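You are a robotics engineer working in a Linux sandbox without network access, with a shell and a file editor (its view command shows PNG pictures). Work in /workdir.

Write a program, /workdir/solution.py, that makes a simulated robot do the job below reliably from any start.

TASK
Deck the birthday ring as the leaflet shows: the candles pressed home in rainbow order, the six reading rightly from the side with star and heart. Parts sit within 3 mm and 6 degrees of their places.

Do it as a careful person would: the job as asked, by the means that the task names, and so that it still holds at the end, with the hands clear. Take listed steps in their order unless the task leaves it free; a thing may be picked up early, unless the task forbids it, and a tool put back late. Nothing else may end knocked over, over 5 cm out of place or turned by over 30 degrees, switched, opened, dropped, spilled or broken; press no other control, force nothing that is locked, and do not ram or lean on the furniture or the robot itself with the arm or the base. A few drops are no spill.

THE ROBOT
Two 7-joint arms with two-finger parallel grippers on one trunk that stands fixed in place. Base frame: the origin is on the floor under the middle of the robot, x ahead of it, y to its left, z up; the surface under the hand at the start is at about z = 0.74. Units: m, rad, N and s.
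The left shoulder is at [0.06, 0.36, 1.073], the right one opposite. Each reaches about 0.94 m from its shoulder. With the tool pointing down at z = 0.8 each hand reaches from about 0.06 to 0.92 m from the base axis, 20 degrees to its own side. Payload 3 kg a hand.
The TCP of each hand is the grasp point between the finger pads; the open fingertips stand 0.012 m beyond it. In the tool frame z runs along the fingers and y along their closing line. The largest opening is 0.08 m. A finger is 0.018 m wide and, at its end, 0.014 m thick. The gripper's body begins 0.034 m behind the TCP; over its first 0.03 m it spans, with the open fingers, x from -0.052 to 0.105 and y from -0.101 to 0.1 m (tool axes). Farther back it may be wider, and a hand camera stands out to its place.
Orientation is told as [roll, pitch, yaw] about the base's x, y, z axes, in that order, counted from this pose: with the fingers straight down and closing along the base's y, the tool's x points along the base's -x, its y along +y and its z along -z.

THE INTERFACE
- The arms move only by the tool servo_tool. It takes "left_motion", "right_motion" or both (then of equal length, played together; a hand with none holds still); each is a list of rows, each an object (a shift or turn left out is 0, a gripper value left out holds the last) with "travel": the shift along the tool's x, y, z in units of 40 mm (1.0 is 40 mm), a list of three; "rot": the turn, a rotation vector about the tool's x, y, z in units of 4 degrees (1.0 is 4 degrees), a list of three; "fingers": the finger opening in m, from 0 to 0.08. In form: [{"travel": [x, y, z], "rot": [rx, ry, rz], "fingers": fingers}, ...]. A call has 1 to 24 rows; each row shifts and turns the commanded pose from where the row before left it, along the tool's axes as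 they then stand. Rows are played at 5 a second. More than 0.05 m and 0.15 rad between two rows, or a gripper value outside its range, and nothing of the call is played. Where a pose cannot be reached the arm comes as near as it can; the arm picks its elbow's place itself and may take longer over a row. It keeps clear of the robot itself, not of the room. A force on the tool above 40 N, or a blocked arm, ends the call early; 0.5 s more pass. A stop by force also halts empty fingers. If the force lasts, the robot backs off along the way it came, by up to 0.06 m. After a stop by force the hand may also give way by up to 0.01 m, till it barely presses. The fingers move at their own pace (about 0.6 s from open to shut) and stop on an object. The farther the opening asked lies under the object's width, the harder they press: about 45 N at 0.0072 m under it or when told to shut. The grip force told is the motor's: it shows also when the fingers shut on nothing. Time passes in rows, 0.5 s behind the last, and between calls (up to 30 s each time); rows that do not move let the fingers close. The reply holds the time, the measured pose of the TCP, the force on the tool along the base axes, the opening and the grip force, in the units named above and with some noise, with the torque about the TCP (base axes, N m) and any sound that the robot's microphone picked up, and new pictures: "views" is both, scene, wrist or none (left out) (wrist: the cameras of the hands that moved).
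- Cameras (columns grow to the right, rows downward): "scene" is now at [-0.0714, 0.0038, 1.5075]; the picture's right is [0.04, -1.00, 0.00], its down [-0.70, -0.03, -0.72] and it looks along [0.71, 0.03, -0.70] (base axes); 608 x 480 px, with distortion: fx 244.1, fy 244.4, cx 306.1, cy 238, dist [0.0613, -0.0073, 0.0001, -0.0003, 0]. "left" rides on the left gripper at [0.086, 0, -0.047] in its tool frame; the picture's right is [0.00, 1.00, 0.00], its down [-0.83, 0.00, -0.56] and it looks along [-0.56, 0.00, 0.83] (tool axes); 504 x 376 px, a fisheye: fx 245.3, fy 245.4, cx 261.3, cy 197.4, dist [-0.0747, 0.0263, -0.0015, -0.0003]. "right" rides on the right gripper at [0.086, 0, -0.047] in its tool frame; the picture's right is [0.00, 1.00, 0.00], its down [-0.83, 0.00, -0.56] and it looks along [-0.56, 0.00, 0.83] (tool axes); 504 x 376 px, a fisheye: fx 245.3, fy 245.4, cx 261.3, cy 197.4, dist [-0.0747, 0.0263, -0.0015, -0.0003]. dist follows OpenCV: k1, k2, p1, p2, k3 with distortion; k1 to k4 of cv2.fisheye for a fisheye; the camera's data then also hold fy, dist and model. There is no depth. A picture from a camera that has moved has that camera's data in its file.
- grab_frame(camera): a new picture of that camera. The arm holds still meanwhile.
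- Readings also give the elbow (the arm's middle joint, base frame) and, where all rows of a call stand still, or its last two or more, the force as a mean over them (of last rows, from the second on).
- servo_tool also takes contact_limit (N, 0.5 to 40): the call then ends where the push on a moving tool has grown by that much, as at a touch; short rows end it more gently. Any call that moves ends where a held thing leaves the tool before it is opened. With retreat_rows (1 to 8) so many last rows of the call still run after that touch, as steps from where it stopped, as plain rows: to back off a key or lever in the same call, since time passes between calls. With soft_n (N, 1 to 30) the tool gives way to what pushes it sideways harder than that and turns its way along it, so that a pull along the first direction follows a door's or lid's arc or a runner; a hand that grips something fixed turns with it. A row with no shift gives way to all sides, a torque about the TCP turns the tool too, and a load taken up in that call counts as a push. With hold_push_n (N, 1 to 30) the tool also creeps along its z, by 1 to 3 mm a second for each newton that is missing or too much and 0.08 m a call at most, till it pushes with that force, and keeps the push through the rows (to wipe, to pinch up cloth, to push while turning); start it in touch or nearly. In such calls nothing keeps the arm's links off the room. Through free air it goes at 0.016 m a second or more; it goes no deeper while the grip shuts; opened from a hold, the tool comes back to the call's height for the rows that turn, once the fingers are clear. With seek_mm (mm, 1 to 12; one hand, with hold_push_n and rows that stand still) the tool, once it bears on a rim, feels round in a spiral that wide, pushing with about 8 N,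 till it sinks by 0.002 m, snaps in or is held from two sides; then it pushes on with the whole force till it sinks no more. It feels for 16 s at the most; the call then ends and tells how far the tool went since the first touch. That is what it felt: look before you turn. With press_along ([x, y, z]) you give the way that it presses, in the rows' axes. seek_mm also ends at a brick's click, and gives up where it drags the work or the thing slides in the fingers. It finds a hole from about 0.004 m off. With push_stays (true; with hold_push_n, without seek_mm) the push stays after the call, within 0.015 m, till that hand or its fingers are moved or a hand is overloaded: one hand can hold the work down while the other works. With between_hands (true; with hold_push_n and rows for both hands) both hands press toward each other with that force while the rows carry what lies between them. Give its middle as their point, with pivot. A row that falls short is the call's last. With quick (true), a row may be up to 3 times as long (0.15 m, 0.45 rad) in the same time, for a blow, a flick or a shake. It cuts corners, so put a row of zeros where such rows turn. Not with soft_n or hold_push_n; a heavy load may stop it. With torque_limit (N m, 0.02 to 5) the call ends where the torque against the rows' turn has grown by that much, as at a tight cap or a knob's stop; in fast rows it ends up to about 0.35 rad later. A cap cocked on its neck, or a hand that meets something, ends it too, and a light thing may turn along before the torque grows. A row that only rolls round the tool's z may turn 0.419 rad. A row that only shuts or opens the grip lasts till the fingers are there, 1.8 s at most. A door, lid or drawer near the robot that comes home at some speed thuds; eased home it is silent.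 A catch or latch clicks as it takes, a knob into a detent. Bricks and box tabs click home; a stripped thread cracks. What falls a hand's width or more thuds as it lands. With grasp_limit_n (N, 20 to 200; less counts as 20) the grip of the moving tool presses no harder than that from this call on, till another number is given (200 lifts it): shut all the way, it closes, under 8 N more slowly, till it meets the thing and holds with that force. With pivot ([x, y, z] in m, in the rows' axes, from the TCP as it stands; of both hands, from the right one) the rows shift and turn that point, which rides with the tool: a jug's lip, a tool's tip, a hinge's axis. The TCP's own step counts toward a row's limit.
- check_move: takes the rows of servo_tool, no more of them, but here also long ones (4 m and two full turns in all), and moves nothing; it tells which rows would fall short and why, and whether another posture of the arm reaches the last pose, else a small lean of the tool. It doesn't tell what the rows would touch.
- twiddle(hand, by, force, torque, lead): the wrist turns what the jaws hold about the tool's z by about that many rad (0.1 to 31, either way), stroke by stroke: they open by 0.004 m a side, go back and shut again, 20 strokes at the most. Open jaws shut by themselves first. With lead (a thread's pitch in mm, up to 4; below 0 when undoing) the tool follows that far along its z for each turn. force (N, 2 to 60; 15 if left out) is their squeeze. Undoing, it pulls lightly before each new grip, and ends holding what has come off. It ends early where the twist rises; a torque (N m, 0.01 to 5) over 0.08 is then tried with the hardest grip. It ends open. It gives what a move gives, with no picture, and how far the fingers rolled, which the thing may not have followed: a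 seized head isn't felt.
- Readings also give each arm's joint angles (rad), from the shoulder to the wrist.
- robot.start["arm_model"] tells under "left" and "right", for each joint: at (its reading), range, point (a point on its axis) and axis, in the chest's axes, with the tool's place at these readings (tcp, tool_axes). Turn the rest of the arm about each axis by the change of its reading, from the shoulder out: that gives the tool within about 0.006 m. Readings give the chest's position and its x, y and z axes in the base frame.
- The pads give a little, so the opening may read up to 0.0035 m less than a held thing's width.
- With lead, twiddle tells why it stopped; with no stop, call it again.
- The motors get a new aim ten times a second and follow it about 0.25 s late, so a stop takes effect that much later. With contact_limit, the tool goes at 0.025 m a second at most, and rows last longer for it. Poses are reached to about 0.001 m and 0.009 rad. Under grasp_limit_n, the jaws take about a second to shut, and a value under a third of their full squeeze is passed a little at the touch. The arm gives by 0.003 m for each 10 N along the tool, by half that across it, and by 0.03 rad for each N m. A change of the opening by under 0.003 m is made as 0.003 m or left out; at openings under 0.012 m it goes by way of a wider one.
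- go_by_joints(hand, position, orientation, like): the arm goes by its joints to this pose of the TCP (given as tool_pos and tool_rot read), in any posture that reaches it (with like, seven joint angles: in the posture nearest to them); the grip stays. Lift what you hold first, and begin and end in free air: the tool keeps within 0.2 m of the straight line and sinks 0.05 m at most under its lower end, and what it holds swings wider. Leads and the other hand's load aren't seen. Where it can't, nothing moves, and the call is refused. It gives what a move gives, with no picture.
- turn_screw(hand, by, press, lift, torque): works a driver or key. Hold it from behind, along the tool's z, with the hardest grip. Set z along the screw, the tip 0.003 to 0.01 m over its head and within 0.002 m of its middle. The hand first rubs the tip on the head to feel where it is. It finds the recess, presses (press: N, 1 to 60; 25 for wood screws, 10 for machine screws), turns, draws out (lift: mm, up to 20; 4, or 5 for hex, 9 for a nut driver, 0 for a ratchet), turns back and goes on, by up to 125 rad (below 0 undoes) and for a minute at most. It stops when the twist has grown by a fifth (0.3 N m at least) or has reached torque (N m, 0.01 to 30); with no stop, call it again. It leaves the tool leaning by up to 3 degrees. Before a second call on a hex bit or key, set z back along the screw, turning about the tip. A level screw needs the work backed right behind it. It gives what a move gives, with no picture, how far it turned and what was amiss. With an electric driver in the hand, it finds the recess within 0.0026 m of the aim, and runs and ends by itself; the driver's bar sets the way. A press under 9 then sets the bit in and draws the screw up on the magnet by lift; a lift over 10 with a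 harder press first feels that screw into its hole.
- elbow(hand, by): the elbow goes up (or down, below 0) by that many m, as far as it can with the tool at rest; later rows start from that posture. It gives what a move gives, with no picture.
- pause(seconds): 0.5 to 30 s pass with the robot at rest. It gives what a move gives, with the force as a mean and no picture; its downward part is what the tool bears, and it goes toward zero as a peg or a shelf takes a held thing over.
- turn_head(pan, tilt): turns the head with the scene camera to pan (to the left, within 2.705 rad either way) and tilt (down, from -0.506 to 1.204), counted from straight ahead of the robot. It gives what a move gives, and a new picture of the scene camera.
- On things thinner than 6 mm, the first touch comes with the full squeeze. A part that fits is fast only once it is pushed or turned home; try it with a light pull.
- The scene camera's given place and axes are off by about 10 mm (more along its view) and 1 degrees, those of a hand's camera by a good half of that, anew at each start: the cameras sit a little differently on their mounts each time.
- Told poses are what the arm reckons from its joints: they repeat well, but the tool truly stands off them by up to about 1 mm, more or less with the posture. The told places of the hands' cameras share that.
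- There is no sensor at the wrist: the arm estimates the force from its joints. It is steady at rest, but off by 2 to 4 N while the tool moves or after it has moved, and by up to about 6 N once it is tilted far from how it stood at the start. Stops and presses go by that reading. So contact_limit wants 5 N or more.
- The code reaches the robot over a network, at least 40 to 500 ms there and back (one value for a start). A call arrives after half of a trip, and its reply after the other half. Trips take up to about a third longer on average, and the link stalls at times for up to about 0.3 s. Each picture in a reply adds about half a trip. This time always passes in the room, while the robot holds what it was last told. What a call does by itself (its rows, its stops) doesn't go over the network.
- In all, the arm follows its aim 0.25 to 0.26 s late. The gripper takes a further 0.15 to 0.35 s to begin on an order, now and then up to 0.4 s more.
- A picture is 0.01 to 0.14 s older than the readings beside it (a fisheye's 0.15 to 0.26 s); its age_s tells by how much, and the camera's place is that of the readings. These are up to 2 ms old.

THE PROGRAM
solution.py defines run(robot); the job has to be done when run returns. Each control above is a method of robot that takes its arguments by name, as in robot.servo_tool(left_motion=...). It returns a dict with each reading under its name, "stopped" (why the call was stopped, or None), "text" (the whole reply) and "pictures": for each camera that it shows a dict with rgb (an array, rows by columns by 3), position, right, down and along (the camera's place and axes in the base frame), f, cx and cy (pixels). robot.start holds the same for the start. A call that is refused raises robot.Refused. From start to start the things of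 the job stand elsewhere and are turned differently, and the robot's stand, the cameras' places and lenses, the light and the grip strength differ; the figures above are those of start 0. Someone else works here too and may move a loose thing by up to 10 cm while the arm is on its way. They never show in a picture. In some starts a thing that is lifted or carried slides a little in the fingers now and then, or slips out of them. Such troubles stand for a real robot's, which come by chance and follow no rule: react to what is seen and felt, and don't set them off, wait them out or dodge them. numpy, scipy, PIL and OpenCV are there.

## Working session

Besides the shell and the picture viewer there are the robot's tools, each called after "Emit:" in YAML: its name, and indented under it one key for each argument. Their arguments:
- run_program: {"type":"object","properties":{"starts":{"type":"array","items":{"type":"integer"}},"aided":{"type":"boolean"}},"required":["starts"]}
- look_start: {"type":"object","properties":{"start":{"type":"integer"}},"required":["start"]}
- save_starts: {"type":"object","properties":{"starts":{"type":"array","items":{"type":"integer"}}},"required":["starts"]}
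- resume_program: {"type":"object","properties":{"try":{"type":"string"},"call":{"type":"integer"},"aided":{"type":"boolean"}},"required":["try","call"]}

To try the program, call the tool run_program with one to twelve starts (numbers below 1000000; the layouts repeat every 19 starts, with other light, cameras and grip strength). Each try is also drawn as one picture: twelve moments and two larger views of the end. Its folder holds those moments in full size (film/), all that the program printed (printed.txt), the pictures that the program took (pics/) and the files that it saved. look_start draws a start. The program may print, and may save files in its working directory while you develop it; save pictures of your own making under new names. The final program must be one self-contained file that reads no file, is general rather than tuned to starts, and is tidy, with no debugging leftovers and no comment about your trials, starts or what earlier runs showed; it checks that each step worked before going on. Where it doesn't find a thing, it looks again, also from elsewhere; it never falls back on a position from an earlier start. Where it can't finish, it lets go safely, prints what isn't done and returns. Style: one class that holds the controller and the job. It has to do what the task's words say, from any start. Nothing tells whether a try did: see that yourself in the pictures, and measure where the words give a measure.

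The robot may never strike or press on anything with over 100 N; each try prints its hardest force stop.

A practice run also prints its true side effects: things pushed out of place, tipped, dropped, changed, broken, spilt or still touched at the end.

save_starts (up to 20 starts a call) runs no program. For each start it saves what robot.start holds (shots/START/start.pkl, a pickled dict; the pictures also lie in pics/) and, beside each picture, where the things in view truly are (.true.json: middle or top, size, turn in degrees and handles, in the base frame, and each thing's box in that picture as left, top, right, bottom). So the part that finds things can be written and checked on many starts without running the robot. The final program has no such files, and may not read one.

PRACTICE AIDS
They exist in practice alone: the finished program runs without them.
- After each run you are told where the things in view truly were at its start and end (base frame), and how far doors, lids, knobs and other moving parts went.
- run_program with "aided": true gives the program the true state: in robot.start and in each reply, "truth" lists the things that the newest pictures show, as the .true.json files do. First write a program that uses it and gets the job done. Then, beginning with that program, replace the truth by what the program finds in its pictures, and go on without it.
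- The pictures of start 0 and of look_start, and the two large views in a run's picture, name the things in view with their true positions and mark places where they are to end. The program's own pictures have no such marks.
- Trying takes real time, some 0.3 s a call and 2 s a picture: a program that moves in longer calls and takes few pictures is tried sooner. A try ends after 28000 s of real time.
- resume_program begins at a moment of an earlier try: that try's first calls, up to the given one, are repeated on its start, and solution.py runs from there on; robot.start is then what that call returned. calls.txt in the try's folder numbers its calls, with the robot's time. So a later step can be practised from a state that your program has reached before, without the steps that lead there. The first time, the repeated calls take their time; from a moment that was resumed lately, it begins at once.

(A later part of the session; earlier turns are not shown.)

```bash
cd /workdir && cat dev/p3_vision.py
```

```text
def make_view(picture, mount):
    """A picture with its camera, whose told pose is corrected by the twist `mount`."""
    told = pose_at(picture["position"])
    axes = np.array([picture["right"], picture["down"], picture["along"]]).T
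    told[:3, :3] = Rotation.from_matrix(axes).as_matrix()
    rgb = np.asarray(picture["rgb"], np.float32)
    r, g, b = cv2.split(cv2.GaussianBlur(rgb, (0, 0), 0.7))
    chroma = np.array([r - b, (2 * g - r - b) / np.sqrt(3)]) / (r + g + b + 8)
    bins = np.round((np.clip(chroma, -0.8, 0.8) / 1.6 + 0.5) * (CHROMA_BINS - 1)).astype(int)
    view = SimpleNamespace(
        rgb=rgb, code=bins[0] * CHROMA_BINS + bins[1], maps={}, told=told, pose=told @ twist(mount),
        focal=np.array([picture["f"], picture["fy"]]), fisheye=picture["model"] == "fisheye",
        centre=np.array([picture["cx"], picture["cy"]]), dist=np.array(picture["dist"], float))
    rows, columns = np.indices(rgb.shape[:2])
    valid = np.zeros(rgb.shape[:2], bool)
    valid[3:-3, 3:-3] = True
    if view.fisheye:
        valid &= np.hypot(columns - view.centre[0], rows - view.centre[1]) < 0.94 * view.focal[0]
    fingers = (rows > 0.6 * len(rows)) * view.fisheye * likeness(view, "grey")
    view.valid = valid.astype(np.float32)
    view.open = (view.valid * (1 - fingers)).astype(np.float32)
    return view


def likeness(view, material):
    if material not in view.maps:
        view.maps[material] = LIKELIHOOD[material][view.code]
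    return view.maps[material]


def lens(view, t):
    """The lens's stretch at an angle (fisheye) or a tangent (else) off its axis."""
    terms = view.dist[:4] if view.fisheye else view.dist[:2]
    return 1 + sum(k * t ** (2 * i + 2) for i, k in enumerate(terms))


def project(view, points):
    local = (points - view.pose[:3, 3]) @ view.pose[:3, :3]
    off = np.hypot(local[..., 0], local[..., 1]) + 1e-9
    t = np.minimum(np.arctan2(off, local[..., 2]), 1.5 if view.fisheye else 1.15)
    t = t if view.fisheye else np.tan(t)
    return local[..., :2] * (t * lens(view, t) / off)[..., None] * view.focal + view.centre


def on_level(view, pixel, height):
    """Where a pixel's ray meets that height within the work area, or None."""
    x = (pixel - view.centre) / view.focal
    t = off = np.linalg.norm(x) + 1e-9
    for _ in range(10):
        t = off / lens(view, t)
    t = t if view.fisheye else np.arctan(t)
    ray = view.pose[:3, :3] @ np.r_[x / off * np.sin(t), np.cos(t)]
    spot = view.pose[:3, 3] + ray * (height - view.pose[2, 3]) / min(ray[2], -1e-6)
    return spot if (WORK_AREA[0] < spot[:2]).all() and (spot[:2] < WORK_AREA[1]).all() else None


def sample(image, pixels):
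    """Image values at a two-dimensional array of pixels; zero outside."""
    pixels = pixels.astype(np.float32)
    return cv2.remap(image, pixels[..., 0], pixels[..., 1], cv2.INTER_LINEAR)


def solve(residuals, x, slack, scale):
    """Robust least squares on pixel residuals, with x held near zero within `slack`."""
    for _ in range(6):
        r = residuals(x)
        jacobian = np.array([(residuals(x + 1e-5 * e) - r) / 1e-5 for e in np.eye(len(x))])
        weighted = jacobian / (scale ** 2 + r ** 2) / 4
        x = x - np.linalg.solve(weighted @ jacobian.T + np.diag(slack ** -2.0),
                                weighted @ r + x / slack ** 2)
    return x


def silhouette(view, shape, pose):
    """A shape's mask in a window of the picture, the window, and its pieces' outlines."""
    pixels = np.split(project(view, carry(pose, np.vstack(shape))).astype(np.float32),
                      np.cumsum([len(piece) for piece in shape])[:-1])
    low, high = np.vstack(pixels).min(0), np.vstack(pixels).max(0)
    pad = 4 + 0.15 * (high - low).max()
    size = np.array(view.valid.shape[::-1])
    low = np.clip(low - pad, 0, size - 2).astype(int)
    high = np.clip(high + pad, low + 2, size).astype(int)
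    mask = np.zeros(3 * (high - low)[::-1], np.uint8)
    hulls = [cv2.convexHull(p, returnPoints=False)[:, 0] for p in pixels]
    for p, hull in zip(pixels, hulls):
        cv2.fillConvexPoly(mask, np.round((p[hull] - low) * 3 + 1).astype(np.int32), 255)
    mask = cv2.resize(mask, tuple(high - low), interpolation=cv2.INTER_AREA) / np.float32(255)
    return mask, np.s_[low[1]:high[1], low[0]:high[0]], pixels, hulls


def overlap(views, name, shape, pose):
    """How well a part at that pose explains its colour in the views, from 0 to 1."""
    total, weight = 0.0, 0.15
    for view in views:
        mask, window, _, _ = silhouette(view, shape, pose)
        own = likeness(view, name)[window] * view.valid[window]
        other = view.open[window] * np.clip(1 - likeness(view, "painted")[window], 0, 1)
        hit, miss = (own * mask).sum(), (other * mask).sum()
        seen = (hit + miss) / (mask.sum() + 20)
        total += seen * hit / (own.sum() + miss + 1)
        weight += seen
    return total / weight


def part_edges(view, shape, pose):
    """Points of a shape on its outline in a view, with the outline's outward normals."""
    mask, window, pixels, hulls = silhouette(view, shape, pose)
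    points, normals = [], []
    for piece, p, hull in zip(shape, pixels, hulls):
        for a, b in zip(hull, np.roll(hull, -1)):
            step = p[b] - p[a]
            length = np.linalg.norm(step) + 1e-6
            count = int(min(length, 300) / 2.5) + 1
            points += [piece[a] + (piece[b] - piece[a]) * (i + 0.5) / count for i in range(count)]
            normals += [np.array([step[1], -step[0]]) / length] * count
    points, normals = np.array(points), np.array(normals)
    at = project(view, carry(pose, points))
    beyond = at + 2.0 * normals - [window[1].start, window[0].start]
    free = np.nonzero(sample(mask, beyond[None])[0] < 0.15)[0]
    free = free[np.unique(np.round(at[free] / 2), axis=0, return_index=True)[1]]
    return points[free], normals[free]


def ring_edges_in(view, pose):
    """The ring's edge points that stand out in a view, with their normals off the wood."""
    points, ways = carry(pose, RING_POINTS), RING_WAYS @ pose[:3, :3].T
    at = project(view, points)
    along = project(view, points + 1e-4 * np.cross(pose[:3, 2], ways)) - at
    normals = along[:, ::-1] * [1, -1] / (np.linalg.norm(along, axis=1)[:, None] + 1e-12)
    normals *= np.sign(((project(view, points + 1e-4 * ways) - at) * normals).sum(1))[:, None]
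    shown = ((view.pose[:3, 3] - points) * ways).sum(1) < 0
    shown |= ~RING_RIMS
    return RING_POINTS[shown], normals[shown]


def match_edges(view, name, shape, pose, reach):
    """Finds the edges of a part or the ring within `reach` pixels of where that pose puts them."""
    if name == "ring":
        points, normals = ring_edges_in(view, pose)
        own = likeness(view, "wood")
        signal = own * view.rgb[..., 2]
    else:
        points, normals = part_edges(view, shape, pose)
        signal = own = likeness(view, name)
    if len(points) == 0:
        return points, normals, normals, 0
    steps = np.arange(-reach - 3, reach + 3.1, 0.5)
    at = project(view, carry(pose, points))
    lines = at[:, None] + steps[:, None] * normals[:, None]
    slope = np.linalg.norm(gaussian_filter1d(sample(view.rgb, lines), 1.4, 1, order=1), axis=2)
    level, own = sample(signal, lines), sample(own * view.valid, lines)
    fall = 1 - level[:, 10:] / (level[:, :-10] + 1e-3)
    gate = (own[:, :-10] > 0.5) & (fall > 0.25) & (sample(view.valid, lines)[:, 10:] > 0.9)
    before, middle, after = slope[:, 4:-6], slope[:, 5:-5], slope[:, 6:-4]
    strength = middle * gate * (middle >= before) * (middle > after)
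    best = np.arange(len(points)), strength.argmax(1)
    found = strength[best] > 1.5
    bend = np.minimum(before[best] - 2 * middle[best] + after[best], -1e-6)
    offset = steps[5:-5][best[1]] + 0.25 * (before[best] - after[best]) / bend
    expected = sample(view.open, at[None])[0] > 0.5
    return points[found], (at + offset[:, None] * normals)[found], normals[found], expected.sum()


def edge_errors(view, pose, match):
    points, pixels, normals, _ = match
    return ((project(view, carry(pose, points)) - pixels) * normals).sum(1)


def refine(views, name, shape, pose, slack, prior=None, pivot=(0, 0, 0), reaches=(6, 3, 2)):
    """Fits a pose to edges, within `slack` of the prior; gives it with the share of edges met."""
    hinge, back = (pose if prior is None else prior) @ pose_at(pivot), pose_at(-np.array(pivot))
    start = pose @ pose_at(pivot)
    x = np.r_[(np.linalg.inv(hinge) @ start)[:3, 3], turn_between(hinge, start)]

    def errors(y):
        return np.concatenate([edge_errors(view, hinge @ twist(y) @ back, match)
                               for view, match in zip(views, matches)])

    for reach in reaches:
        matches = [match_edges(view, name, shape, hinge @ twist(x) @ back, reach) for view in views]
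        x = solve(errors, x, np.array(slack), reach / 4)
    met = (np.abs(errors(x)) < 1.0).sum() / (sum(match[3] for match in matches) + 20)
    return hinge @ twist(x) @ back, met


def level_map(view, image, height, xs, ys):
    x, y = np.meshgrid(xs, ys, indexing="ij")
    return sample(image, project(view, np.stack([x, y, np.full_like(x, height)], -1)))


def search_ring(view):
    """The ring's rough pose in one view: a wooden annulus, turned so that its places fit."""
    xs, ys = (np.arange(low, high, 0.004) for low, high in WORK_AREA.T)
    clear = view.open * (1 - likeness(view, "painted"))
    wood = level_map(view, clear * (2 * likeness(view, "wood") - 1), RING_TOP, xs, ys)
    radius = np.hypot(*np.mgrid[-38:39, -38:39]) * 0.004
    kernel = np.where((radius > RING_INNER) & (radius < RING_OUTER), 1.0, -0.8 * (radius < 0.15))
    score = np.minimum(cv2.filter2D(wood, -1, kernel),
                       2.5 * cv2.filter2D(wood, -1, np.maximum(kernel, 0)))
    i, j = np.unravel_index(score.argmax(), score.shape)
    pose, _ = refine([view], "ring", None, pose_at([xs[i], ys[j], RING_TOP]),
                     [0.01, 0.01, 0.02, 0.01, 0.01, 1e-4], reaches=(24, 12, 5))
    turns = [pose @ pose_at(yaw=yaw) for yaw in np.radians(np.arange(0, 40, 2.0))]
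    pose = max(turns, key=lambda turned: places_met(view, turned))
    turns = [pose @ pose_at(yaw=yaw) for yaw in np.radians(np.arange(0, 360, 40))]
    return max(turns, key=lambda turned: places_met(view, turned))


def places_met(view, pose):
    """How many edge points of the ring's sockets and slots are found where that pose puts them."""
    match = match_edges(view, "ring", None, pose, 2)
    inside = np.abs(np.hypot(match[0][:, 0], match[0][:, 1]) - RING_PLACES) < 0.02
    return np.exp(-edge_errors(view, pose, match)[inside] ** 2 / 4).sum()


def fit_mount(views, poses):
    """The camera's mounting twist and the ring's pose, from the ring as fitted in each view."""
    matches = [match_edges(view, "ring", None, pose, 2) for view, pose in zip(views, poses)]
    flat = pose_at([*np.median([p[:2, 3] for p in poses], 0), RING_TOP], yaw_of(poses[0]))

    def errors(x):
        for view in views:
            view.pose = view.told @ twist(x[:6])
        return [edge_errors(view, flat @ twist(x[6:]), m) for view, m in zip(views, matches)]

    x = np.zeros(12)
    slack = np.array([0.01, 0.01, 0.02, 0.03, 0.03, 0.03, 0.1, 0.1, 1e-4, 1e-4, 1e-4, 1.0])
    for scale in (10, 2, 0.7):
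        x = solve(lambda y: np.concatenate(errors(y)), x, slack, scale)
    return x[:6], flat @ twist(x[6:]), [np.median(np.abs(e)) for e in errors(x)]


def search_part(views, name, postures, taken=None):
    """The pose that best explains a part's colour: one of the postures at a blob not `taken`."""
    shape = shape_of(name, postures[0])
    middle = (np.vstack(shape).min(0) + np.vstack(shape).max(0)) / 2
    guesses, spots = list(postures[:1]), []
    for view in views:
        _, _, stats, centres = cv2.connectedComponentsWithStats(
            (likeness(view, name) * view.valid > 0.5).astype(np.uint8))
        for blob in 1 + np.argsort(-stats[1:, cv2.CC_STAT_AREA])[:5]:
            spot = on_level(view, centres[blob], carry(postures[0], middle)[2])
            if (stats[blob, cv2.CC_STAT_AREA] > 15 and spot is not None
                    and all(np.linalg.norm(spot - other) > 0.008 for other in spots)):
                spots.append(spot)
                guesses += [shifted(p, spot - carry(p, middle)) for p in postures]
    guesses = [p for p in guesses if taken is None or distance(p, taken) > 0.03]
    scored = sorted(((overlap(views, name, shape, p), p) for p in guesses), key=lambda s: -s[0])
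    best = (0.0, None)
    for score, pose in scored[:4]:
        for step in (0.008, 0.004, 0.002, 0.001):
            for _ in range(6):
                centre = carry(pose, middle)
                trials = [shifted(pose, way) for way in circle(step, 6)]
                if len(postures) > 1:
                    trials += [pose_at(centre, turn * step) @ shifted(pose, -centre)
                               for turn in (-30, 30)]
                scores = [overlap(views, name, shape, trial) for trial in trials]
                if max(scores) <= score:
                    break
                score, pose = max(scores), trials[np.argmax(scores)]
        if score > best[0]:
            best = (score, pose)
    return best[1], best[0]


def fit_part(views, name, pose, give, spin=0.1):
    """Fits a resting part within about `give` of a pose; it leans only where its edges say so."""
    shape, spin = shape_of(name, pose), spin if name in FIGURES else 1e-4
    if lies(pose):
        return refine(views, name, shape, pose, [give / 2] * 3 + [0.1, 0.1, spin], pivot=(0, 0, 0.045))
    upright, leaning = (refine(views, name, shape, pose, [give, give, 0.0006, lean, lean, spin],
                               pivot=(0, 0, 0.01), reaches=(8, 5, 3, 2)) for lean in (0.005, 0.05))
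    return leaning if leaning[1] > upright[1] + 0.12 else upright


def fit_held(view, name, tool, held, give, slides=(0,)):
    """A held part's pose in the tool's frame, after one of these slides, and its share of edges met.

    A figure between flat pads shows only its edge, from which little but its place across is sure.
    """
    grip, shape = np.linalg.inv(held), FREE_SHAPES[name]
    along = 1e-5 if name in FIGURES and not by_edges(name, grip) else 1
    slack = [along * give, give, along * give / 3, 0.006, along * 0.006, 1e-4]
    fits = []
    for slide in slides:
        pose, met = refine([view], name, shape, shifted(tool @ held, [0, 0, -slide]), slack,
                           pivot=grip[:3, 3], reaches=(4, 2) if give < 0.001 else (8, 5, 3, 2))
        fits.append((met + overlap([view], name, shape, pose) + 0.08 * (abs(slide) < 1e-4), met, pose))
    _, met, pose = max(fits, key=lambda fit: fit[0])
    return np.linalg.inv(tool) @ pose, met


def stands_upright(view, name, pose):
    """Whether a view along a figure's edge shows it standing straight, near that pose."""
    pose, met = refine([view], name, SEATED_SHAPES[name], pose_at(pose[:3, 3], yaw_of(pose)),
                       [0.002, 0.002, 0.0006, 0.05, 0.005, 0.01], pivot=(0, 0, 0.01),
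                       reaches=(12, 8, 5, 3, 2))
    return met > 0.35 and lean_of(pose) < np.radians(2)


def leaflet_face(across, up):
    """Points of the leaflet's face in its own frame: mid lower edge, x away from the reader."""
    _, depth, height = LEAFLET
    share = np.asarray(up) / np.hypot(depth, height)
    return np.stack(np.broadcast_arrays(depth * share, across, TABLE + height * share), -1)


def leaflet_scores(view, guesses, margin):
    """For rows of x, y and yaw: how well pale paper ends at the leaflet's outline there."""
    half, slant = LEAFLET[0], np.hypot(*LEAFLET[1:])
    t = np.linspace(0.05, 0.95, 10)
    across, up, flat = (2 * t - 1) * half, t * slant, np.ones_like(t)
    points = np.stack([leaflet_face(np.r_[across, across, flat * (half - m), flat * (m - half)],
                                    np.r_[flat * m, flat * (slant - m), up, up])
                       for m in (margin, -margin)]).reshape(-1, 3)
    x, y, yaw = guesses.T[..., None]
    cos, sin = np.cos(yaw), np.sin(yaw)
    pixels = project(view, np.stack(np.broadcast_arrays(
        x + cos * points[:, 0] - sin * points[:, 1], y + sin * points[:, 0] + cos * points[:, 1],
        points[:, 2]), -1))
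    paper = view.rgb.min(2) * np.clip(1 - likeness(view, "wood") - likeness(view, "painted"), 0, 1)
    inside, outside = np.split(sample(paper, pixels), 2, axis=1)
    seen = np.minimum(*np.split(sample(view.open, pixels), 2, axis=1))
    return (seen * np.clip((inside - outside) / (inside + outside + 40), -0.2, 0.2)).mean(1) / 0.2


def fit_leaflet(views, pose):
    """The leaflet's pose near a rough one, narrowed down by its outline in the views."""
    guesses = np.array([[*pose[:2, 3], yaw_of(pose)]])
    for step, margin in ((0.015, 0.014), (0.006, 0.008), (0.002, 0.004)):
        around = np.mgrid[-2:3, -2:3, -2:3].reshape(3, -1).T * [step, step, 3 * step]
        guesses = (guesses[:, None] + around).reshape(-1, 3)
        scores = sum(leaflet_scores(view, guesses, margin) for view in views)
        guesses = guesses[np.argsort(-scores, kind="stable")[:3]]
    return pose_at([*guesses[0, :2], 0], guesses[0, 2])


def search_leaflet(view):
    guesses = np.mgrid[0.5:1.15:0.02, -0.5:0.51:0.02, -0.8:0.81:0.1].reshape(3, -1).T
    scores = np.concatenate([leaflet_scores(view, some, 0.014) for some in np.array_split(guesses, 8)])
    x, y, yaw = guesses[scores.argmax()]
    return fit_leaflet([view], pose_at([x, y, 0], yaw))
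```

```bash
cd /workdir && cat dev/p4_arm.py
```

```text
def tool_pose(position, heading=0.0, tilt=0.0):
    """Fingers down with the camera facing `heading`, then tipped that way by `tilt`."""
    return pose_at(position, heading) @ twist([0, 0, 0, 0, -tilt, 0]) @ FINGERS_DOWN


def bearing(hand, point):
    x, y = (point - SHOULDERS[hand])[:2]
    return np.arctan2(y, x)


def wrapped(angle):
    return (angle + np.pi) % (2 * np.pi) - np.pi


def arm_state(hand, pose):
    """How far the wrist is from the shoulder, and the last joint from its middle, at a tool pose."""
    x, y, z = (pose[:3, 3] - SHOULDERS[hand]) @ pose[:3, :3] - [0, 0, FLANGE]
    spin = wrapped(SIDE[hand] * np.arctan2(-y, -x) - SPIN_MIDDLE)
    return np.hypot(z, np.hypot(x, y) - WRIST_OFFSET), spin


def within_reach(hand, pose):
    stretch, spin = arm_state(hand, pose)
    return 0.3 < stretch < STRETCH and abs(spin) < SPIN_RANGE


def way_between(hand, start, goal, step=0.04, turn=0.12):
    """Tool poses along a straight way, turning the way round that the last joint allows."""
    headings = [np.arctan2(-pose[0, 1], pose[1, 1]) for pose in (start, goal)]
    swing = wrapped(headings[1] - headings[0])
    needed = (SIDE[hand] * (arm_state(hand, goal)[1] - arm_state(hand, start)[1])
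              + bearing(hand, goal[:3, 3]) - bearing(hand, start[:3, 3]))
    swing += 2 * np.pi * np.round((needed - swing) / (2 * np.pi))
    rest = turn_between(pose_at(yaw=swing) @ start, goal)
    count = int(max(distance(start, goal) / step, (abs(swing) + np.linalg.norm(rest)) / turn)) + 1
    poses = []
    for t in np.arange(1, count + 1) / count:
        poses.append(pose_at(yaw=t * swing) @ start @ twist([0, 0, 0, *(t * rest)]))
        poses[-1][:3, 3] = (1 - t) * start[:3, 3] + t * goal[:3, 3]
    return poses


def rows_along(poses):
    """Rows for servo_tool that lead from the first tool pose through the others."""
    return [{"travel": ((np.linalg.inv(a) @ b)[:3, 3] / 0.04).tolist(),
             "rot": (np.degrees(turn_between(a, b)) / 4).tolist()} for a, b in zip(poses, poses[1:])]


def hand_boxes(opening):
    """The hand as boxes in the tool frame: their middles and half sizes."""
    half = opening / 2
    boxes = np.array([
        [(-0.010, half, -0.008), (0.010, half + 0.015, 0.012)],  # fingertips
        [(-0.010, -half - 0.015, -0.008), (0.010, -half, 0.012)],
        [(-0.012, half, -0.034), (0.012, half + 0.03, -0.008)],  # fingers
        [(-0.012, -half - 0.03, -0.034), (0.012, -half, -0.008)],
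        [(-0.021, -0.092, -0.12), (0.021, 0.092, -0.034)],  # palm
        [(-0.014, -0.103, -0.12), (0.014, 0.103, -0.034)],
        [(-0.032, -0.06, -0.12), (0.032, 0.06, -0.062)],
        [(-0.054, -0.02, -0.11), (-0.02, 0.02, -0.042)],  # box opposite the camera
        [(0.066, -0.022, -0.085), (0.108, 0.022, -0.040)],  # camera and its bracket
        [(0.02, -0.022, -0.115), (0.09, 0.022, -0.058)],
        [(-0.065, -0.065, -0.27), (0.065, 0.065, -0.11)],  # wrist
    ])
    return boxes.mean(1), (boxes[:, 1] - boxes[:, 0]) / 2


def lowest_corners(pose, opening):
    middles, halves = hand_boxes(opening)
    return carry(pose, middles)[:, 2] - halves @ np.abs(pose[2, :3])


def clearance(pose, opening, obstacles):
    """The hand's least distance from balls given as rows of x, y, z and radius."""
    middles, halves = hand_boxes(opening)
    local = (obstacles[:, :3] - pose[:3, 3]) @ pose[:3, :3]
    near = np.abs(local - [0, 0, -0.11]).max(1) < 0.22
    gaps = np.abs(local[near, None] - middles) - halves
    apart = np.linalg.norm(np.maximum(gaps, 0), axis=2) + np.minimum(gaps.max(2), 0)
    over_table = lowest_corners(pose, opening)[4:].min() - TABLE
    return min((apart - obstacles[near, 3:]).min(initial=0.05), over_table)


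def part_balls(name, pose):
    if name in CANDLES:
        points, radius = np.linspace([0, 0, 0.0075], [0, 0, 0.0875], 11), 0.0075
    else:
        points, radius = np.vstack(FREE_SHAPES[name]) * [1, 0, 1], 0.002
        points = points[np.unique(np.round(points / 0.005), axis=0, return_index=True)[1]]
    return np.c_[carry(pose, points), np.full(len(points), radius)]


def ring_balls(pose):
    points = np.vstack([circle(0.087, 40), circle(0.113, 50)]) - [0, 0, 0.013]
    return np.c_[carry(pose, points), np.full(len(points), 0.014)]


def stand_balls(name, pose):
    """The wood of the stand round the hole in which a part stands at first."""
    points = circle(0.022 if name in CANDLES else 0.034, 10) + [0, 0, 0.003]
    return np.c_[carry(pose, points), np.full(len(points), 0.014)]


def leaflet_balls(pose):
    """Large balls behind the leaflet's face, and small ones along its edges and its prop's."""
    half, depth, height = LEAFLET
    slant = np.hypot(depth, height)
    across, up = np.mgrid[0.026 - half:half - 0.026:13j, 0.02:slant - 0.026:10j].reshape(2, -1)
    face = leaflet_face(across, up) + 0.021 * np.array([height, 0, -depth]) / slant
    top = leaflet_face(np.array([-half, half]), slant)
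    feet = [leaflet_face(np.array([-half, half]), 0.0) + [back, 0, 0] for back in (0, LEAFLET_PROP)]
    edges = np.vstack([np.linspace(*top, 32)] + [np.linspace(top, f, 24).reshape(-1, 3) for f in feet])
    return np.vstack([np.c_[carry(pose, points), np.full(len(points), radius)]
                      for points, radius in ((face, 0.03), (edges, 0.003))])


def raised(pose):
    return shifted(pose, [0, 0, max(TRAVEL_HEIGHT - pose[2, 3], 0)])


def above_parts(pose, opening):
    """That tool pose, lifted until the whole hand is above the standing parts."""
    return shifted(pose, [0, 0, max(ABOVE_PARTS - lowest_corners(pose, opening).min(), 0)])


def pose_cost(hand, pose, opening, obstacles):
    """How awkward it is to lower the hand to this pose; infinite where it can't be done."""
    if not (within_reach(hand, pose) and within_reach(hand, raised(pose))):
        return np.inf
    room = min(clearance(pose, opening, obstacles), clearance(raised(pose), opening, obstacles))
    if room < 0.003:
        return np.inf
    stretch, spin = arm_state(hand, pose)
    return (2 * max(1 - room / 0.012, 0) ** 2 + 1.5 * (max(stretch - 0.67, 0) / 0.04) ** 2
            + 0.1 * abs(spin + SPIN_MIDDLE) + (spin / SPIN_RANGE) ** 8)


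def best_setting(hand, name, place, grip, ring, obstacles):
    """The cost and the part's pose in the ring's frame for setting it at a place with that grip."""
    options = []
    for turn in symmetries(place):
        tool = ring @ place_of(place) @ turn @ grip
        facing = (ring[:3, 3] - tool[:3, 3]) @ tool[:3, 0] / RING_PLACES
        cost = pose_cost(hand, tool, opening_for(name, grip), obstacles) + 0.15 * facing
        options.append((cost, place_of(place) @ turn))
    return min(options, key=lambda option: option[0])


def by_edges(name, grip):
    return name in FIGURES and abs(grip[0, 1]) > 0.7


def opening_for(name, grip):
    return 0.076 if by_edges(name, grip) else OPENING


def grips_on(name, pose, tilt):
    """Tool poses in the part's frame, in groups that differ only by a turn about its axis."""
    if not lies(pose):
        return [[turn @ tool_pose(GRIP_POINT[name], heading, tilt) for turn in symmetries(name)]
                for heading in ((0, np.pi) if name == "six" else (0,))]
    point, across = (GRIP_POINT[name], 0) if name in CANDLES else ((0, 0, WAIST[name]), np.pi / 2)
    underside = carry(pose, point)[2] - (0.0075 if name in CANDLES else 0.004)
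    tools = [pose @ tool_pose(point, across + heading, tilt) for heading in (0, np.pi)]
    return [[np.linalg.inv(pose) @ shifted(tool, [0, 0, underside - lowest_corners(tool, 0)[0]])]
            for tool in tools if tool[2, 2] < 0]


def plan_transfer(name, pose, place, ring, obstacles):
    """The best hand and grip (the tool's pose in the part's frame) to bring a part to a place."""
    at_pick = np.vstack([obstacles, part_balls(name, pose)])
    best = SimpleNamespace(cost=np.inf)
    for tilt in sorted(np.radians(np.arange(-70, 71, 5)), key=abs):
        lean_cost = ((abs(tilt) - 0.75 * lies(pose)) / 0.35) ** 2
        for hand in HANDS if lean_cost < best.cost else ():
            for grips in grips_on(name, pose, tilt):
                picks = [pose_cost(hand, pose @ grip, opening_for(name, grip), at_pick)
                         for grip in grips]
                if min(picks) < best.cost:
                    grip = grips[np.argmin(picks)]
                    cost, seat = best_setting(hand, name, place, grip, ring, obstacles)
                    cost += lean_cost + min(picks)
                    if cost < best.cost:
                        best = SimpleNamespace(cost=cost, hand=hand, grip=grip, place=place,
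                                               seat=seat, opening=opening_for(name, grip))
    return best
```

```bash
cd /workdir && cat dev/p5_job.py
```

```text
class RingDecker:
    """Moves the robot, keeps track of where things are, and does the job step by step."""

    def __init__(self, robot):
        self.robot = robot
        self.state = robot.start
        self.hand = None  # the hand at work; the other one is parked
        self.mounts = {}  # each hand camera's mounting error, once measured
        self.ring = None
        self.ring_views = []
        self.leaflet = None
        self.stands = []
        self.parts = {}  # the pose of each part that has been found
        self.seats = {}  # the poses, in the ring's frame, of those that stand in the ring
        self.held = None  # the held part's pose in the tool's frame
        self.snaps = 0
        self.pressed = set()  # the candles that were heard to snap home

    # ---------------------------------------------------------------- moving

    @property
    def tool(self):
        pose = pose_at(self.state[f"{self.hand}_tool_pos"])
        pose[:3, :3] = Rotation.from_euler("xyz", self.state[f"{self.hand}_tool_rot"]).as_matrix()
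        return pose @ FINGERS_DOWN

    @property
    def width(self):
        return self.state[f"{self.hand}_width"]

    @property
    def holding(self):
        return self.held is not None and self.width > 0.004

    def play(self, rows, **options):
        """Plays rows on the working hand; tells whether they ran to their end."""
        for first in range(0, len(rows), 24):
            motion = {f"{self.hand}_motion": rows[first:first + 24]}
            self.state = self.robot.servo_tool(**motion, **options)
            self.snaps += "snap" in self.state["text"]
            if self.state["stopped"]:
                return False
        return True

    def fingers(self, opening, **options):
        self.play([{"fingers": opening}] + [{"travel": [0, 0, 0]}] * 2, **options)

    def grip(self, name):
        """Shuts hard on a candle, which must be pushed, and gently on a figure, which else clings."""
        self.fingers(0.0, grasp_limit_n=200 if name in CANDLES else 20)

    def move(self, goal, step=0.04, **options):
        return self.play(rows_along([self.tool] + way_between(self.hand, self.tool, goal, step)),
                         **options)

    def settle(self, goal, tolerance=0.0006):
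        """Corrects what a move has left between the tool and its goal."""
        for _ in range(4):
            if distance(self.tool, goal) < tolerance:
                break
            if not self.move(goal, 0.01):
                return False
        return distance(self.tool, goal) < 0.005

    def travel(self, goal, opening=None):
        """Goes up, across and down to the goal, drawing the arm in where reach or room is short."""
        start, end = raised(self.tool), raised(goal)
        leaflet = np.zeros((0, 4)) if self.leaflet is None else leaflet_balls(self.leaflet)
        for back in np.arange(0, 0.21, 0.04):
            stops = [self.tool, start, self.drawn_in(start, back), self.drawn_in(end, back), end, goal]
            legs = [way_between(self.hand, a, b) if not np.allclose(a, b) else []
                    for a, b in zip(stops, stops[1:])]
            if all(arm_state(self.hand, pose)[0] < STRETCH and clearance(pose, 0.08, leaflet) > 0.015
                   for pose in legs[2][:-1]):
                break
        rows = rows_along(stops[:1] + sum(legs, []))
        if opening is not None and rows:
            rows[min(len(legs[0]), len(rows) - 1)]["fingers"] = opening
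        return self.play(rows) and self.settle(goal, 0.004)

    def drawn_in(self, pose, by):
        return shifted(pose, circle(-by, 1, bearing(self.hand, pose[:3, 3]))[0])

    def park(self):
        """Takes the working hand out to its side, clear of the other one and of the head's view."""
        if self.hand is not None:
            side = SIDE[self.hand]
            self.travel(tool_pose([0.36, side * 0.56, 1.06], side * 0.3), 0.08)

    def use(self, hand):
        if hand != self.hand:
            self.park()
            self.hand = hand
        if hand not in self.mounts:
            self.calibrate()

    def push_down(self, depth, force):
        """Goes straight down by that much, or until the push has grown to that force."""
        return self.move(shifted(self.tool, [0, 0, -depth]), 0.002, contact_limit=force)

    def ease(self):
        """Takes back what push is left, so that the hand stays put when it lets go."""
        for _ in range(3):
            push = self.state[f"{self.hand}_wrist_force"][2]
            if push < 6:
                break
            self.move(shifted(self.tool, [0, 0, (push - 2) / ARM_STIFFNESS]))

    # ---------------------------------------------------------------- seeing

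    def look(self):
        self.play([{"travel": [0, 0, 0]}], views="wrist")
        return make_view(self.state["pictures"][self.hand], self.mounts.get(self.hand, np.zeros(6)))

    def look_at(self, spot, turn=0.0, tilt=0.0):
        """A view of a spot from travel height, turned from the arm's own bearing by `turn`."""
        heading = bearing(self.hand, spot) + SIDE[self.hand] * turn
        back = circle(0.04 + 0.25 * tilt, 1, heading)[0]
        pose = tool_pose([*(spot - back)[:2], TRAVEL_HEIGHT], heading, tilt)
        leaflet = leaflet_balls(self.leaflet)
        for _ in range(40):
            if arm_state(self.hand, pose)[0] < 0.69 and clearance(pose, 0.08, leaflet) > 0.035:
                break
            pose = self.drawn_in(pose, 0.01)
        self.travel(pose, 0.08)
        return self.look()

    def overview(self):
        """Parks the hand, and gives the head camera's view with the ring's rough pose in it."""
        self.park()
        for pan in (None, 0.25, -0.25, 0.0):
            reply = (self.robot.grab_frame(camera="scene") if pan is None
                     else self.robot.turn_head(pan=pan, tilt=0.8))
            view = make_view(reply["pictures"]["scene"], np.zeros(6))
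            ring, met = refine([view], "ring", None, search_ring(view),
                               [0.02, 0.02, 0.02, 1e-3, 1e-3, 0.1], reaches=(3, 2, 2))
            if met > 0.35:
                view.pose = shifted(view.pose, [0, 0, RING_TOP - ring[2, 3]])
                return view, ring
        raise RuntimeError("the ring can't be seen")

    def set_ring(self, seen):
        self.ring = pose_at([*seen[:2, 3], RING_TOP], yaw_of(seen))
        for name, seat in self.seats.items():
            self.parts[name] = self.ring @ seat

    def fit_ring(self, view, anywhere=True):
        """The ring's pose as this view shows it, or None; may look all over, should it have moved."""
        level = [0.003, 0.005, 0.005] if self.hand in self.mounts else [0.02, 0.02, 0.02]
        slack = [0.01, 0.01, *level, 0.1]
        pose, met = refine([view], "ring", None, self.ring, slack, reaches=(12, 6, 3, 2))
        if anywhere and met < 0.7:
            other = refine([view], "ring", None, search_ring(view), slack)
            if places_met(view, other[0]) > 1.15 * places_met(view, pose) + 5:
                pose, met = other
        return pose if met > (0.45 if anywhere else 0.3) and places_met(view, pose) > 25 else None

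    def calibrate(self):
        """Measures how the working hand's camera sits, from views of the ring from several sides."""
        for attempt in range(3):
            views = [self.look_at(self.ring[:3, 3], turn + 0.15 * attempt, tilt)
                     for turn, tilt in ((-1.4, 0), (-0.3, 0.35), (0.3, -0.12), (1.2, 0))]
            poses = [self.fit_ring(view) for view in views]
            if all(pose is not None for pose in poses):
                mount, ring, errors = fit_mount(views, poses)
                if max(errors) < 1.5:
                    self.mounts[self.hand] = mount
                    self.set_ring(ring)
                    self.leaflet = fit_leaflet(views, self.leaflet)
                    self.ring_views = views
                    return
            self.set_ring(self.overview()[1])
        raise RuntimeError(f"the {self.hand} camera can't be measured against the ring")

    def locate(self, name, views, *ways):
        """Looks for a part in one of these sets of postures; notes its pose if it is there."""
        twin = self.parts.get({"star": "yellow", "yellow": "star"}.get(name))
        pose, score = max((search_part(views, name, postures, twin) for postures in ways),
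                          key=lambda found: found[1])
        if score < 0.4:
            return False
        pose, met = fit_part(views, name, pose, 0.01)
        if met < 0.35 or overlap(views, name, shape_of(name, pose), pose) < 0.45:
            return False
        self.parts[name] = pose
        self.seats.pop(name, None)
        if any(distance(pose, self.ring @ place_of(place)) < 0.006 for place in PLACES):
            self.seats[name] = np.linalg.inv(self.ring) @ pose
        return True

    def guess_spots(self, names, views):
        """Where the colours of these parts show in the views, best guess first."""
        found = [search_part(views, name, postures(name)[::2])
                 for name in names for postures in (standing_postures, lying_postures)]
        found.sort(key=lambda pair: -pair[1])
        return [carry(pose, [0, 0, 0.04]) for pose, score in found if score > 0.2]

    def search_spot(self, spot, missing):
        """Views a spot from two sides, notes what stands there, and gives what is still missing."""
        self.use(min(HANDS, key=lambda hand: np.linalg.norm(spot - SHOULDERS[hand])
                     - 0.12 * (hand == self.hand)))
        views = [self.look_at(spot, turn) for turn in (0.7, -0.7)]
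        ring = self.fit_ring(views[1])
        if ring is not None and distance(ring, self.tool) < 0.25:
            self.set_ring(ring)
        for name, pose in list(self.parts.items()):
            if name not in self.seats and distance(pose, pose_at(spot)) < 0.2:
                self.locate(name, views, standing_postures(name))
        levels = np.linspace(TABLE, RING_TOP, 3)
        return views, [name for name in missing
                       if not self.locate(name, views, standing_postures(name))
                       and not self.locate(name, views, *(lying_postures(name, z) for z in levels))]

    def find(self, names, spots):
        """Looks closely at the spots, then all over the table, until these parts are located."""
        missing = list(names)
        for name in missing:
            self.parts.pop(name, None)
            self.seats.pop(name, None)
        sweep = [np.array([x, y, TABLE]) for y in (0.4, 0.13, -0.13, -0.4) for x in (0.75, 0.45)]
        spots, visited, asked_head = list(spots), [], False
        while missing and len(visited) < 16:
            if not spots and not asked_head:
                spots, asked_head = self.guess_spots(missing, self.overview()[:1])[:3], True
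            if not spots and not sweep:
                break
            spot = (spots or sweep).pop(0)
            if all(np.linalg.norm((spot - other)[:2]) > 0.04 for other in visited):
                visited.append(spot)
                views, missing = self.search_spot(spot, missing)
                spots = self.guess_spots(missing, views)[:1] + spots
        if missing:
            raise RuntimeError(f"can't find the {', '.join(missing)}")

    def track_held(self, name, view, anywhere=True):
        """Measures the part in the fingers again; gives how far its foot has moved, or None."""
        shape, before = FREE_SHAPES[name], self.tool @ self.held
        pinch = np.linalg.inv(self.held)[:3, 3]
        pose, met = refine([view], name, shape, before, [0.0006, 0.0006, 0.0002, 0.006, 0.006, 1e-4],
                           pivot=pinch, reaches=(4, 3, 2))
        if anywhere:
            guesses = [before @ pose_at([0, 0, -slide]) for slide in np.arange(-0.012, 0.04, 0.002)]
            guess = max(guesses, key=lambda guess: overlap([view], name, shape, guess))
            slid = refine([view], name, shape, guess, [0.0006, 0.0006, 0.02, 0.03, 0.03, 1e-4],
                          before, pinch, (10, 5, 3, 2))
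            if overlap([view], name, shape, slid[0]) > overlap([view], name, shape, pose) + 0.02:
                pose, met = slid
        if not self.holding or met < 0.3:
            return None
        self.held = np.linalg.inv(self.tool) @ pose
        return distance(pose, before)

    def shows_seated(self, name, view):
        """Whether a view shows the part at its seat in the ring."""
        ring = self.fit_ring(view)
        if ring is None:
            return False
        self.set_ring(ring)
        due, spin = ring @ self.seats[name], 0.1 if name in FIGURES else 1e-4
        pose, met = refine([view], name, SEATED_SHAPES[name], due,
                           [0.001, 0.001, 0.005, 0.05, 0.05, spin])
        return met > 0.3 and agrees(name, pose, due)

    # ---------------------------------------------------------------- handling one part

    def obstacles(self, name, squeeze):
        """All but that part, as balls; the margin kept from the leaflet is less by `squeeze`."""
        others = [part_balls(other, pose) for other, pose in self.parts.items() if other != name]
        return np.vstack([ring_balls(self.ring), leaflet_balls(self.leaflet) - [0, 0, 0, squeeze],
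                          *self.stands, *others])

    def plan(self, name, squeeze=0.0):
        """The next transfer of a part: home, or to a free place from where home is easier."""
        obstacles = self.obstacles(name, squeeze)
        best = plan_transfer(name, self.parts[name], name, self.ring, obstacles)
        total = best.cost
        for place in CANDLES if name in CANDLES else FIGURES:
            free = all(distance(seat, place_of(place)) > 0.02 for seat in self.seats.values())
            if total > RELAY_COST and place != name and free:
                first = plan_transfer(name, self.parts[name], place, self.ring, obstacles)
                if first.cost + RELAY_COST < total:
                    second = plan_transfer(name, self.ring @ first.seat, name, self.ring, obstacles)
                    if first.cost + second.cost + RELAY_COST < total:
                        best, total = first, first.cost + second.cost + RELAY_COST
        if total == np.inf and squeeze < 0.01:
            return self.plan(name, squeeze + 0.004)
        best.cost, best.squeeze = total, squeeze
        return best

    def let_go(self, opening, name=None):
        """Opens the fingers and lifts them; sets a figure straight that a pad has pulled aslant."""
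        self.ease()
        standing = name in FIGURES and self.holding and not lies(self.tool @ self.held)
        self.fingers(opening)
        for _ in range(3 * standing):
            if stands_upright(self.look(), name, self.tool @ self.held):
                break
            self.grip(name)
            self.fingers(opening)
        self.held = None
        self.move(above_parts(self.tool, opening), 0.015)

    def reach_for(self, name, plan):
        """Brings the open fingers round the part, after a last look; gives its pose, or None."""
        planned = self.parts[name]
        if not (self.travel(above_parts(planned @ plan.grip, plan.opening), plan.opening)
                and self.locate(name, [self.look()], [planned])):
            return None
        pose = min((self.parts[name] @ turn for turn in symmetries(name)),
                   key=lambda turned: np.linalg.norm(turn_between(turned, planned)))
        if distance(pose, planned) > 0.008 or np.linalg.norm(turn_between(pose, planned)) > 0.2:
            return None
        goal = pose @ plan.grip
        self.settle(above_parts(goal, plan.opening), 0.001)
        self.move(goal, 0.005, contact_limit=8)
        return pose if distance(self.tool, goal) < 0.004 and self.settle(goal, 0.001) else None

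    def pick(self, name, plan):
        """Takes the part and lifts it to travel height; tells whether it is firmly in the fingers."""
        self.use(plan.hand)
        pose = self.reach_for(name, plan)
        if pose is not None:
            self.grip(name)
        thickness = 0.015 if name in CANDLES else 0.052 if by_edges(name, plan.grip) else 0.008
        if pose is None or abs(self.width - thickness) > 0.004 + 0.05 * thickness:
            self.let_go(plan.opening)
            return False
        squared = pose @ pose_at(yaw=turn_between(pose @ plan.grip, self.tool) @ plan.grip[2, :3])
        self.parts[name] = pose = fit_part([self.look()], name, squared, 0.002, spin=1e-4)[0]
        self.held = np.linalg.inv(self.tool) @ pose
        self.seats.pop(name, None)
        if not lies(pose):
            self.move(shifted(self.tool, HOVER * pose[:3, 2]), 0.007)
        self.move(raised(self.tool), 0.015)
        slid = self.track_held(name, self.look())
        if slid is None or slid > 0.005 + 0.005 * lies(pose):
            self.put_back(name, plan)
        return self.holding

    def aim(self, name, plan, anywhere=False):
        """The tool pose at which the part hovers over its place, from a fresh look; or None."""
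        view = self.look()
        ring = self.fit_ring(view, anywhere)
        if self.track_held(name, view, anywhere) is None or ring is None:
            return None
        self.set_ring(ring)
        hover = self.ring @ plan.seat
        hover[:3, 3] = carry(ring, plan.seat[:3, 3] + [0, 0, HOVER])
        return hover @ np.linalg.inv(self.held)

    def approach(self, name, plan):
        """Carries the part until it hovers over its place, following the ring if that has moved."""
        for _ in range(4):
            grip = np.linalg.inv(self.held)
            cost, plan.seat = best_setting(self.hand, name, plan.place, grip, self.ring,
                                           self.obstacles(name, plan.squeeze + 0.002))
            if cost == np.inf or not self.holding:
                return False
            arrived = self.travel(raised(self.ring @ plan.seat @ grip))
            goal = self.aim(name, plan, anywhere=True)
            if arrived and goal is not None and np.linalg.norm((goal - self.tool)[:2, 3]) < 0.015:
                if (self.move(shifted(goal, [0, 0, 0.03]), 0.03)
                        and self.move(goal, 0.005, contact_limit=8)):
                    return True
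        return False

    def lower(self, aim):
        """Lowers the part from where `aim` has it hover, trying nearby where it meets a rim."""
        for along, across in np.array(NUDGES) / 1000:
            goal = aim()
            if goal is None or not self.holding:
                return False
            self.settle(shifted(goal, carry(pose_at(yaw=yaw_of(goal)), [along, across, 0])))
            self.push_down(HOVER - 0.003, 8)
            if goal[2, 3] - self.tool[2, 3] > HOVER - 0.008:
                return self.holding
            self.move(goal, 0.01)
        return False

    def put_back(self, name, plan):
        """Returns a part that is still held to where it was taken from, and lets go."""
        if self.holding:
            origin = self.parts[name]
            origin = origin if lies(origin) else pose_at(origin[:3, 3], yaw_of(origin))
            hover = shifted(origin, [0, 0, HOVER]) @ np.linalg.inv(self.held)
            self.travel(shifted(hover, [0, 0, 0.02]))
            self.lower(lambda: hover)
        self.let_go(plan.opening, name)

    def press_held(self, name):
        """Pushes the held part to the bottom of its hole: a candle until it snaps or slides."""
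        snaps, bottom = self.snaps, self.tool[2, 3] - 0.003
        for force in (15, 22, 29) if name in CANDLES else (8,):
            if self.snaps == snaps and self.tool[2, 3] > bottom - 0.005:
                self.push_down(self.tool[2, 3] - bottom + 0.003 + force / ARM_STIFFNESS, force)
                self.ease()
        if self.snaps > snaps:
            self.pressed.add(name)

    def press_from_above(self, name):
        """Presses a candle that stands in its socket home with the tips of the shut fingers."""
        plan = self.plan(name)
        if plan.cost == np.inf:
            return
        self.use(plan.hand)
        tool = self.parts[name] @ plan.grip
        tool = shifted(tool, carry(self.parts[name], [0, 0, 0.11]) - carry(tool, [0, 0, 0.012]))
        if not (self.travel(shifted(tool, [0, 0, 0.02]), 0.0) and self.settle(tool)):
            return
        snaps = self.snaps
        for force in (20, 28, 35):
            if self.snaps == snaps:
                self.push_down(self.tool[2, 3] - tool[2, 3] + 0.018 + force / ARM_STIFFNESS, force)
        if self.snaps > snaps:
            self.pressed.add(name)
        self.move(shifted(tool, [0, 0, 0.02]), 0.015)

    def transfer(self, name, plan):
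        """Picks the part up and sets it at the planned place; tells whether it now sits there."""
        if not self.pick(name, plan):
            return False
        if not any(self.approach(name, plan) and self.lower(lambda: self.aim(name, plan))
                   for _ in range(2)):
            self.put_back(name, plan)
            return False
        if plan.place == name:
            self.press_held(name)
        self.let_go(plan.opening, name)
        self.seats[name] = plan.seat
        self.set_ring(self.ring)
        return self.shows_seated(name, self.look()) or name in self.pressed

    # ---------------------------------------------------------------- the job

    def is_home(self, name):
        return name in self.seats and agrees(name, self.seats[name], place_of(name), 0.006)

    def survey(self):
        for hand in HANDS:
            self.park()
            self.hand = hand
        view, ring = self.overview()
        self.set_ring(ring)
        self.leaflet = search_leaflet(view)
        self.calibrate()
        for group in (CANDLES, FIGURES):
            spots = self.guess_spots(group, self.ring_views)
            self.find(group, [np.median(spots, 0)] if spots else [])
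        self.stands = [stand_balls(name, pose) for name, pose in self.parts.items() if not lies(pose)]

    def do_step(self, names):
        """Brings the parts of one of the leaflet's steps home, the more awkward one first."""
        for _ in range(10 * len(names)):
            plans = {name: self.plan(name) for name in names if not self.is_home(name)}
            possible = [name for name in plans if plans[name].cost < np.inf]
            if not possible:
                break
            name = max(possible, key=lambda part: round(plans[part].cost / RELAY_COST))
            if not self.transfer(name, plans[name]):
                self.find([name], [self.tool[:3, 3], self.parts[name][:3, 3]])
            if name in CANDLES and self.is_home(name) and name not in self.pressed:
                self.press_from_above(name)
        left = [name for name in names if not self.is_home(name)]
        if left:
            raise RuntimeError(f"found no way to set the {' and the '.join(left)}")

    def inspect(self):
        """Looks the ring over from two sides, and finds the parts that don't show at their places."""
        views = [self.look_at(self.ring[:3, 3], turn) for turn in (0.7, -0.7)]
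        amiss = [name for name in PLACES if not any(self.shows_seated(name, view) for view in views)]
        self.find(amiss, [self.parts[name][:3, 3] for name in amiss])
        self.pressed = {name for name in self.pressed if self.is_home(name)}

    def report(self):
        astray = [name for name in PLACES if not self.is_home(name)]
        loose = [name for name in CANDLES if self.is_home(name) and name not in self.pressed]
        if astray:
            print(f"Not at its place: {', '.join(astray)}.")
        if loose:
            print(f"Not heard to snap home: {', '.join(loose)}.")
        if not astray and not loose:
            print("The ring is decked.")

    def run(self):
        try:
            self.survey()
            for _ in range(3):
                for names in STEPS:
                    self.do_step(names)
                self.inspect()
                if all(self.is_home(name) for name in PLACES):
                    break
        except (RuntimeError, self.robot.Refused) as trouble:
            print(f"Stopped: {trouble}.")
            if self.holding:
                self.push_down((self.tool @ self.held)[2, 3] - TABLE, 8)
                self.let_go(0.08)
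        self.park()
        self.report()


def run(robot):
    RingDecker(robot).run()
```

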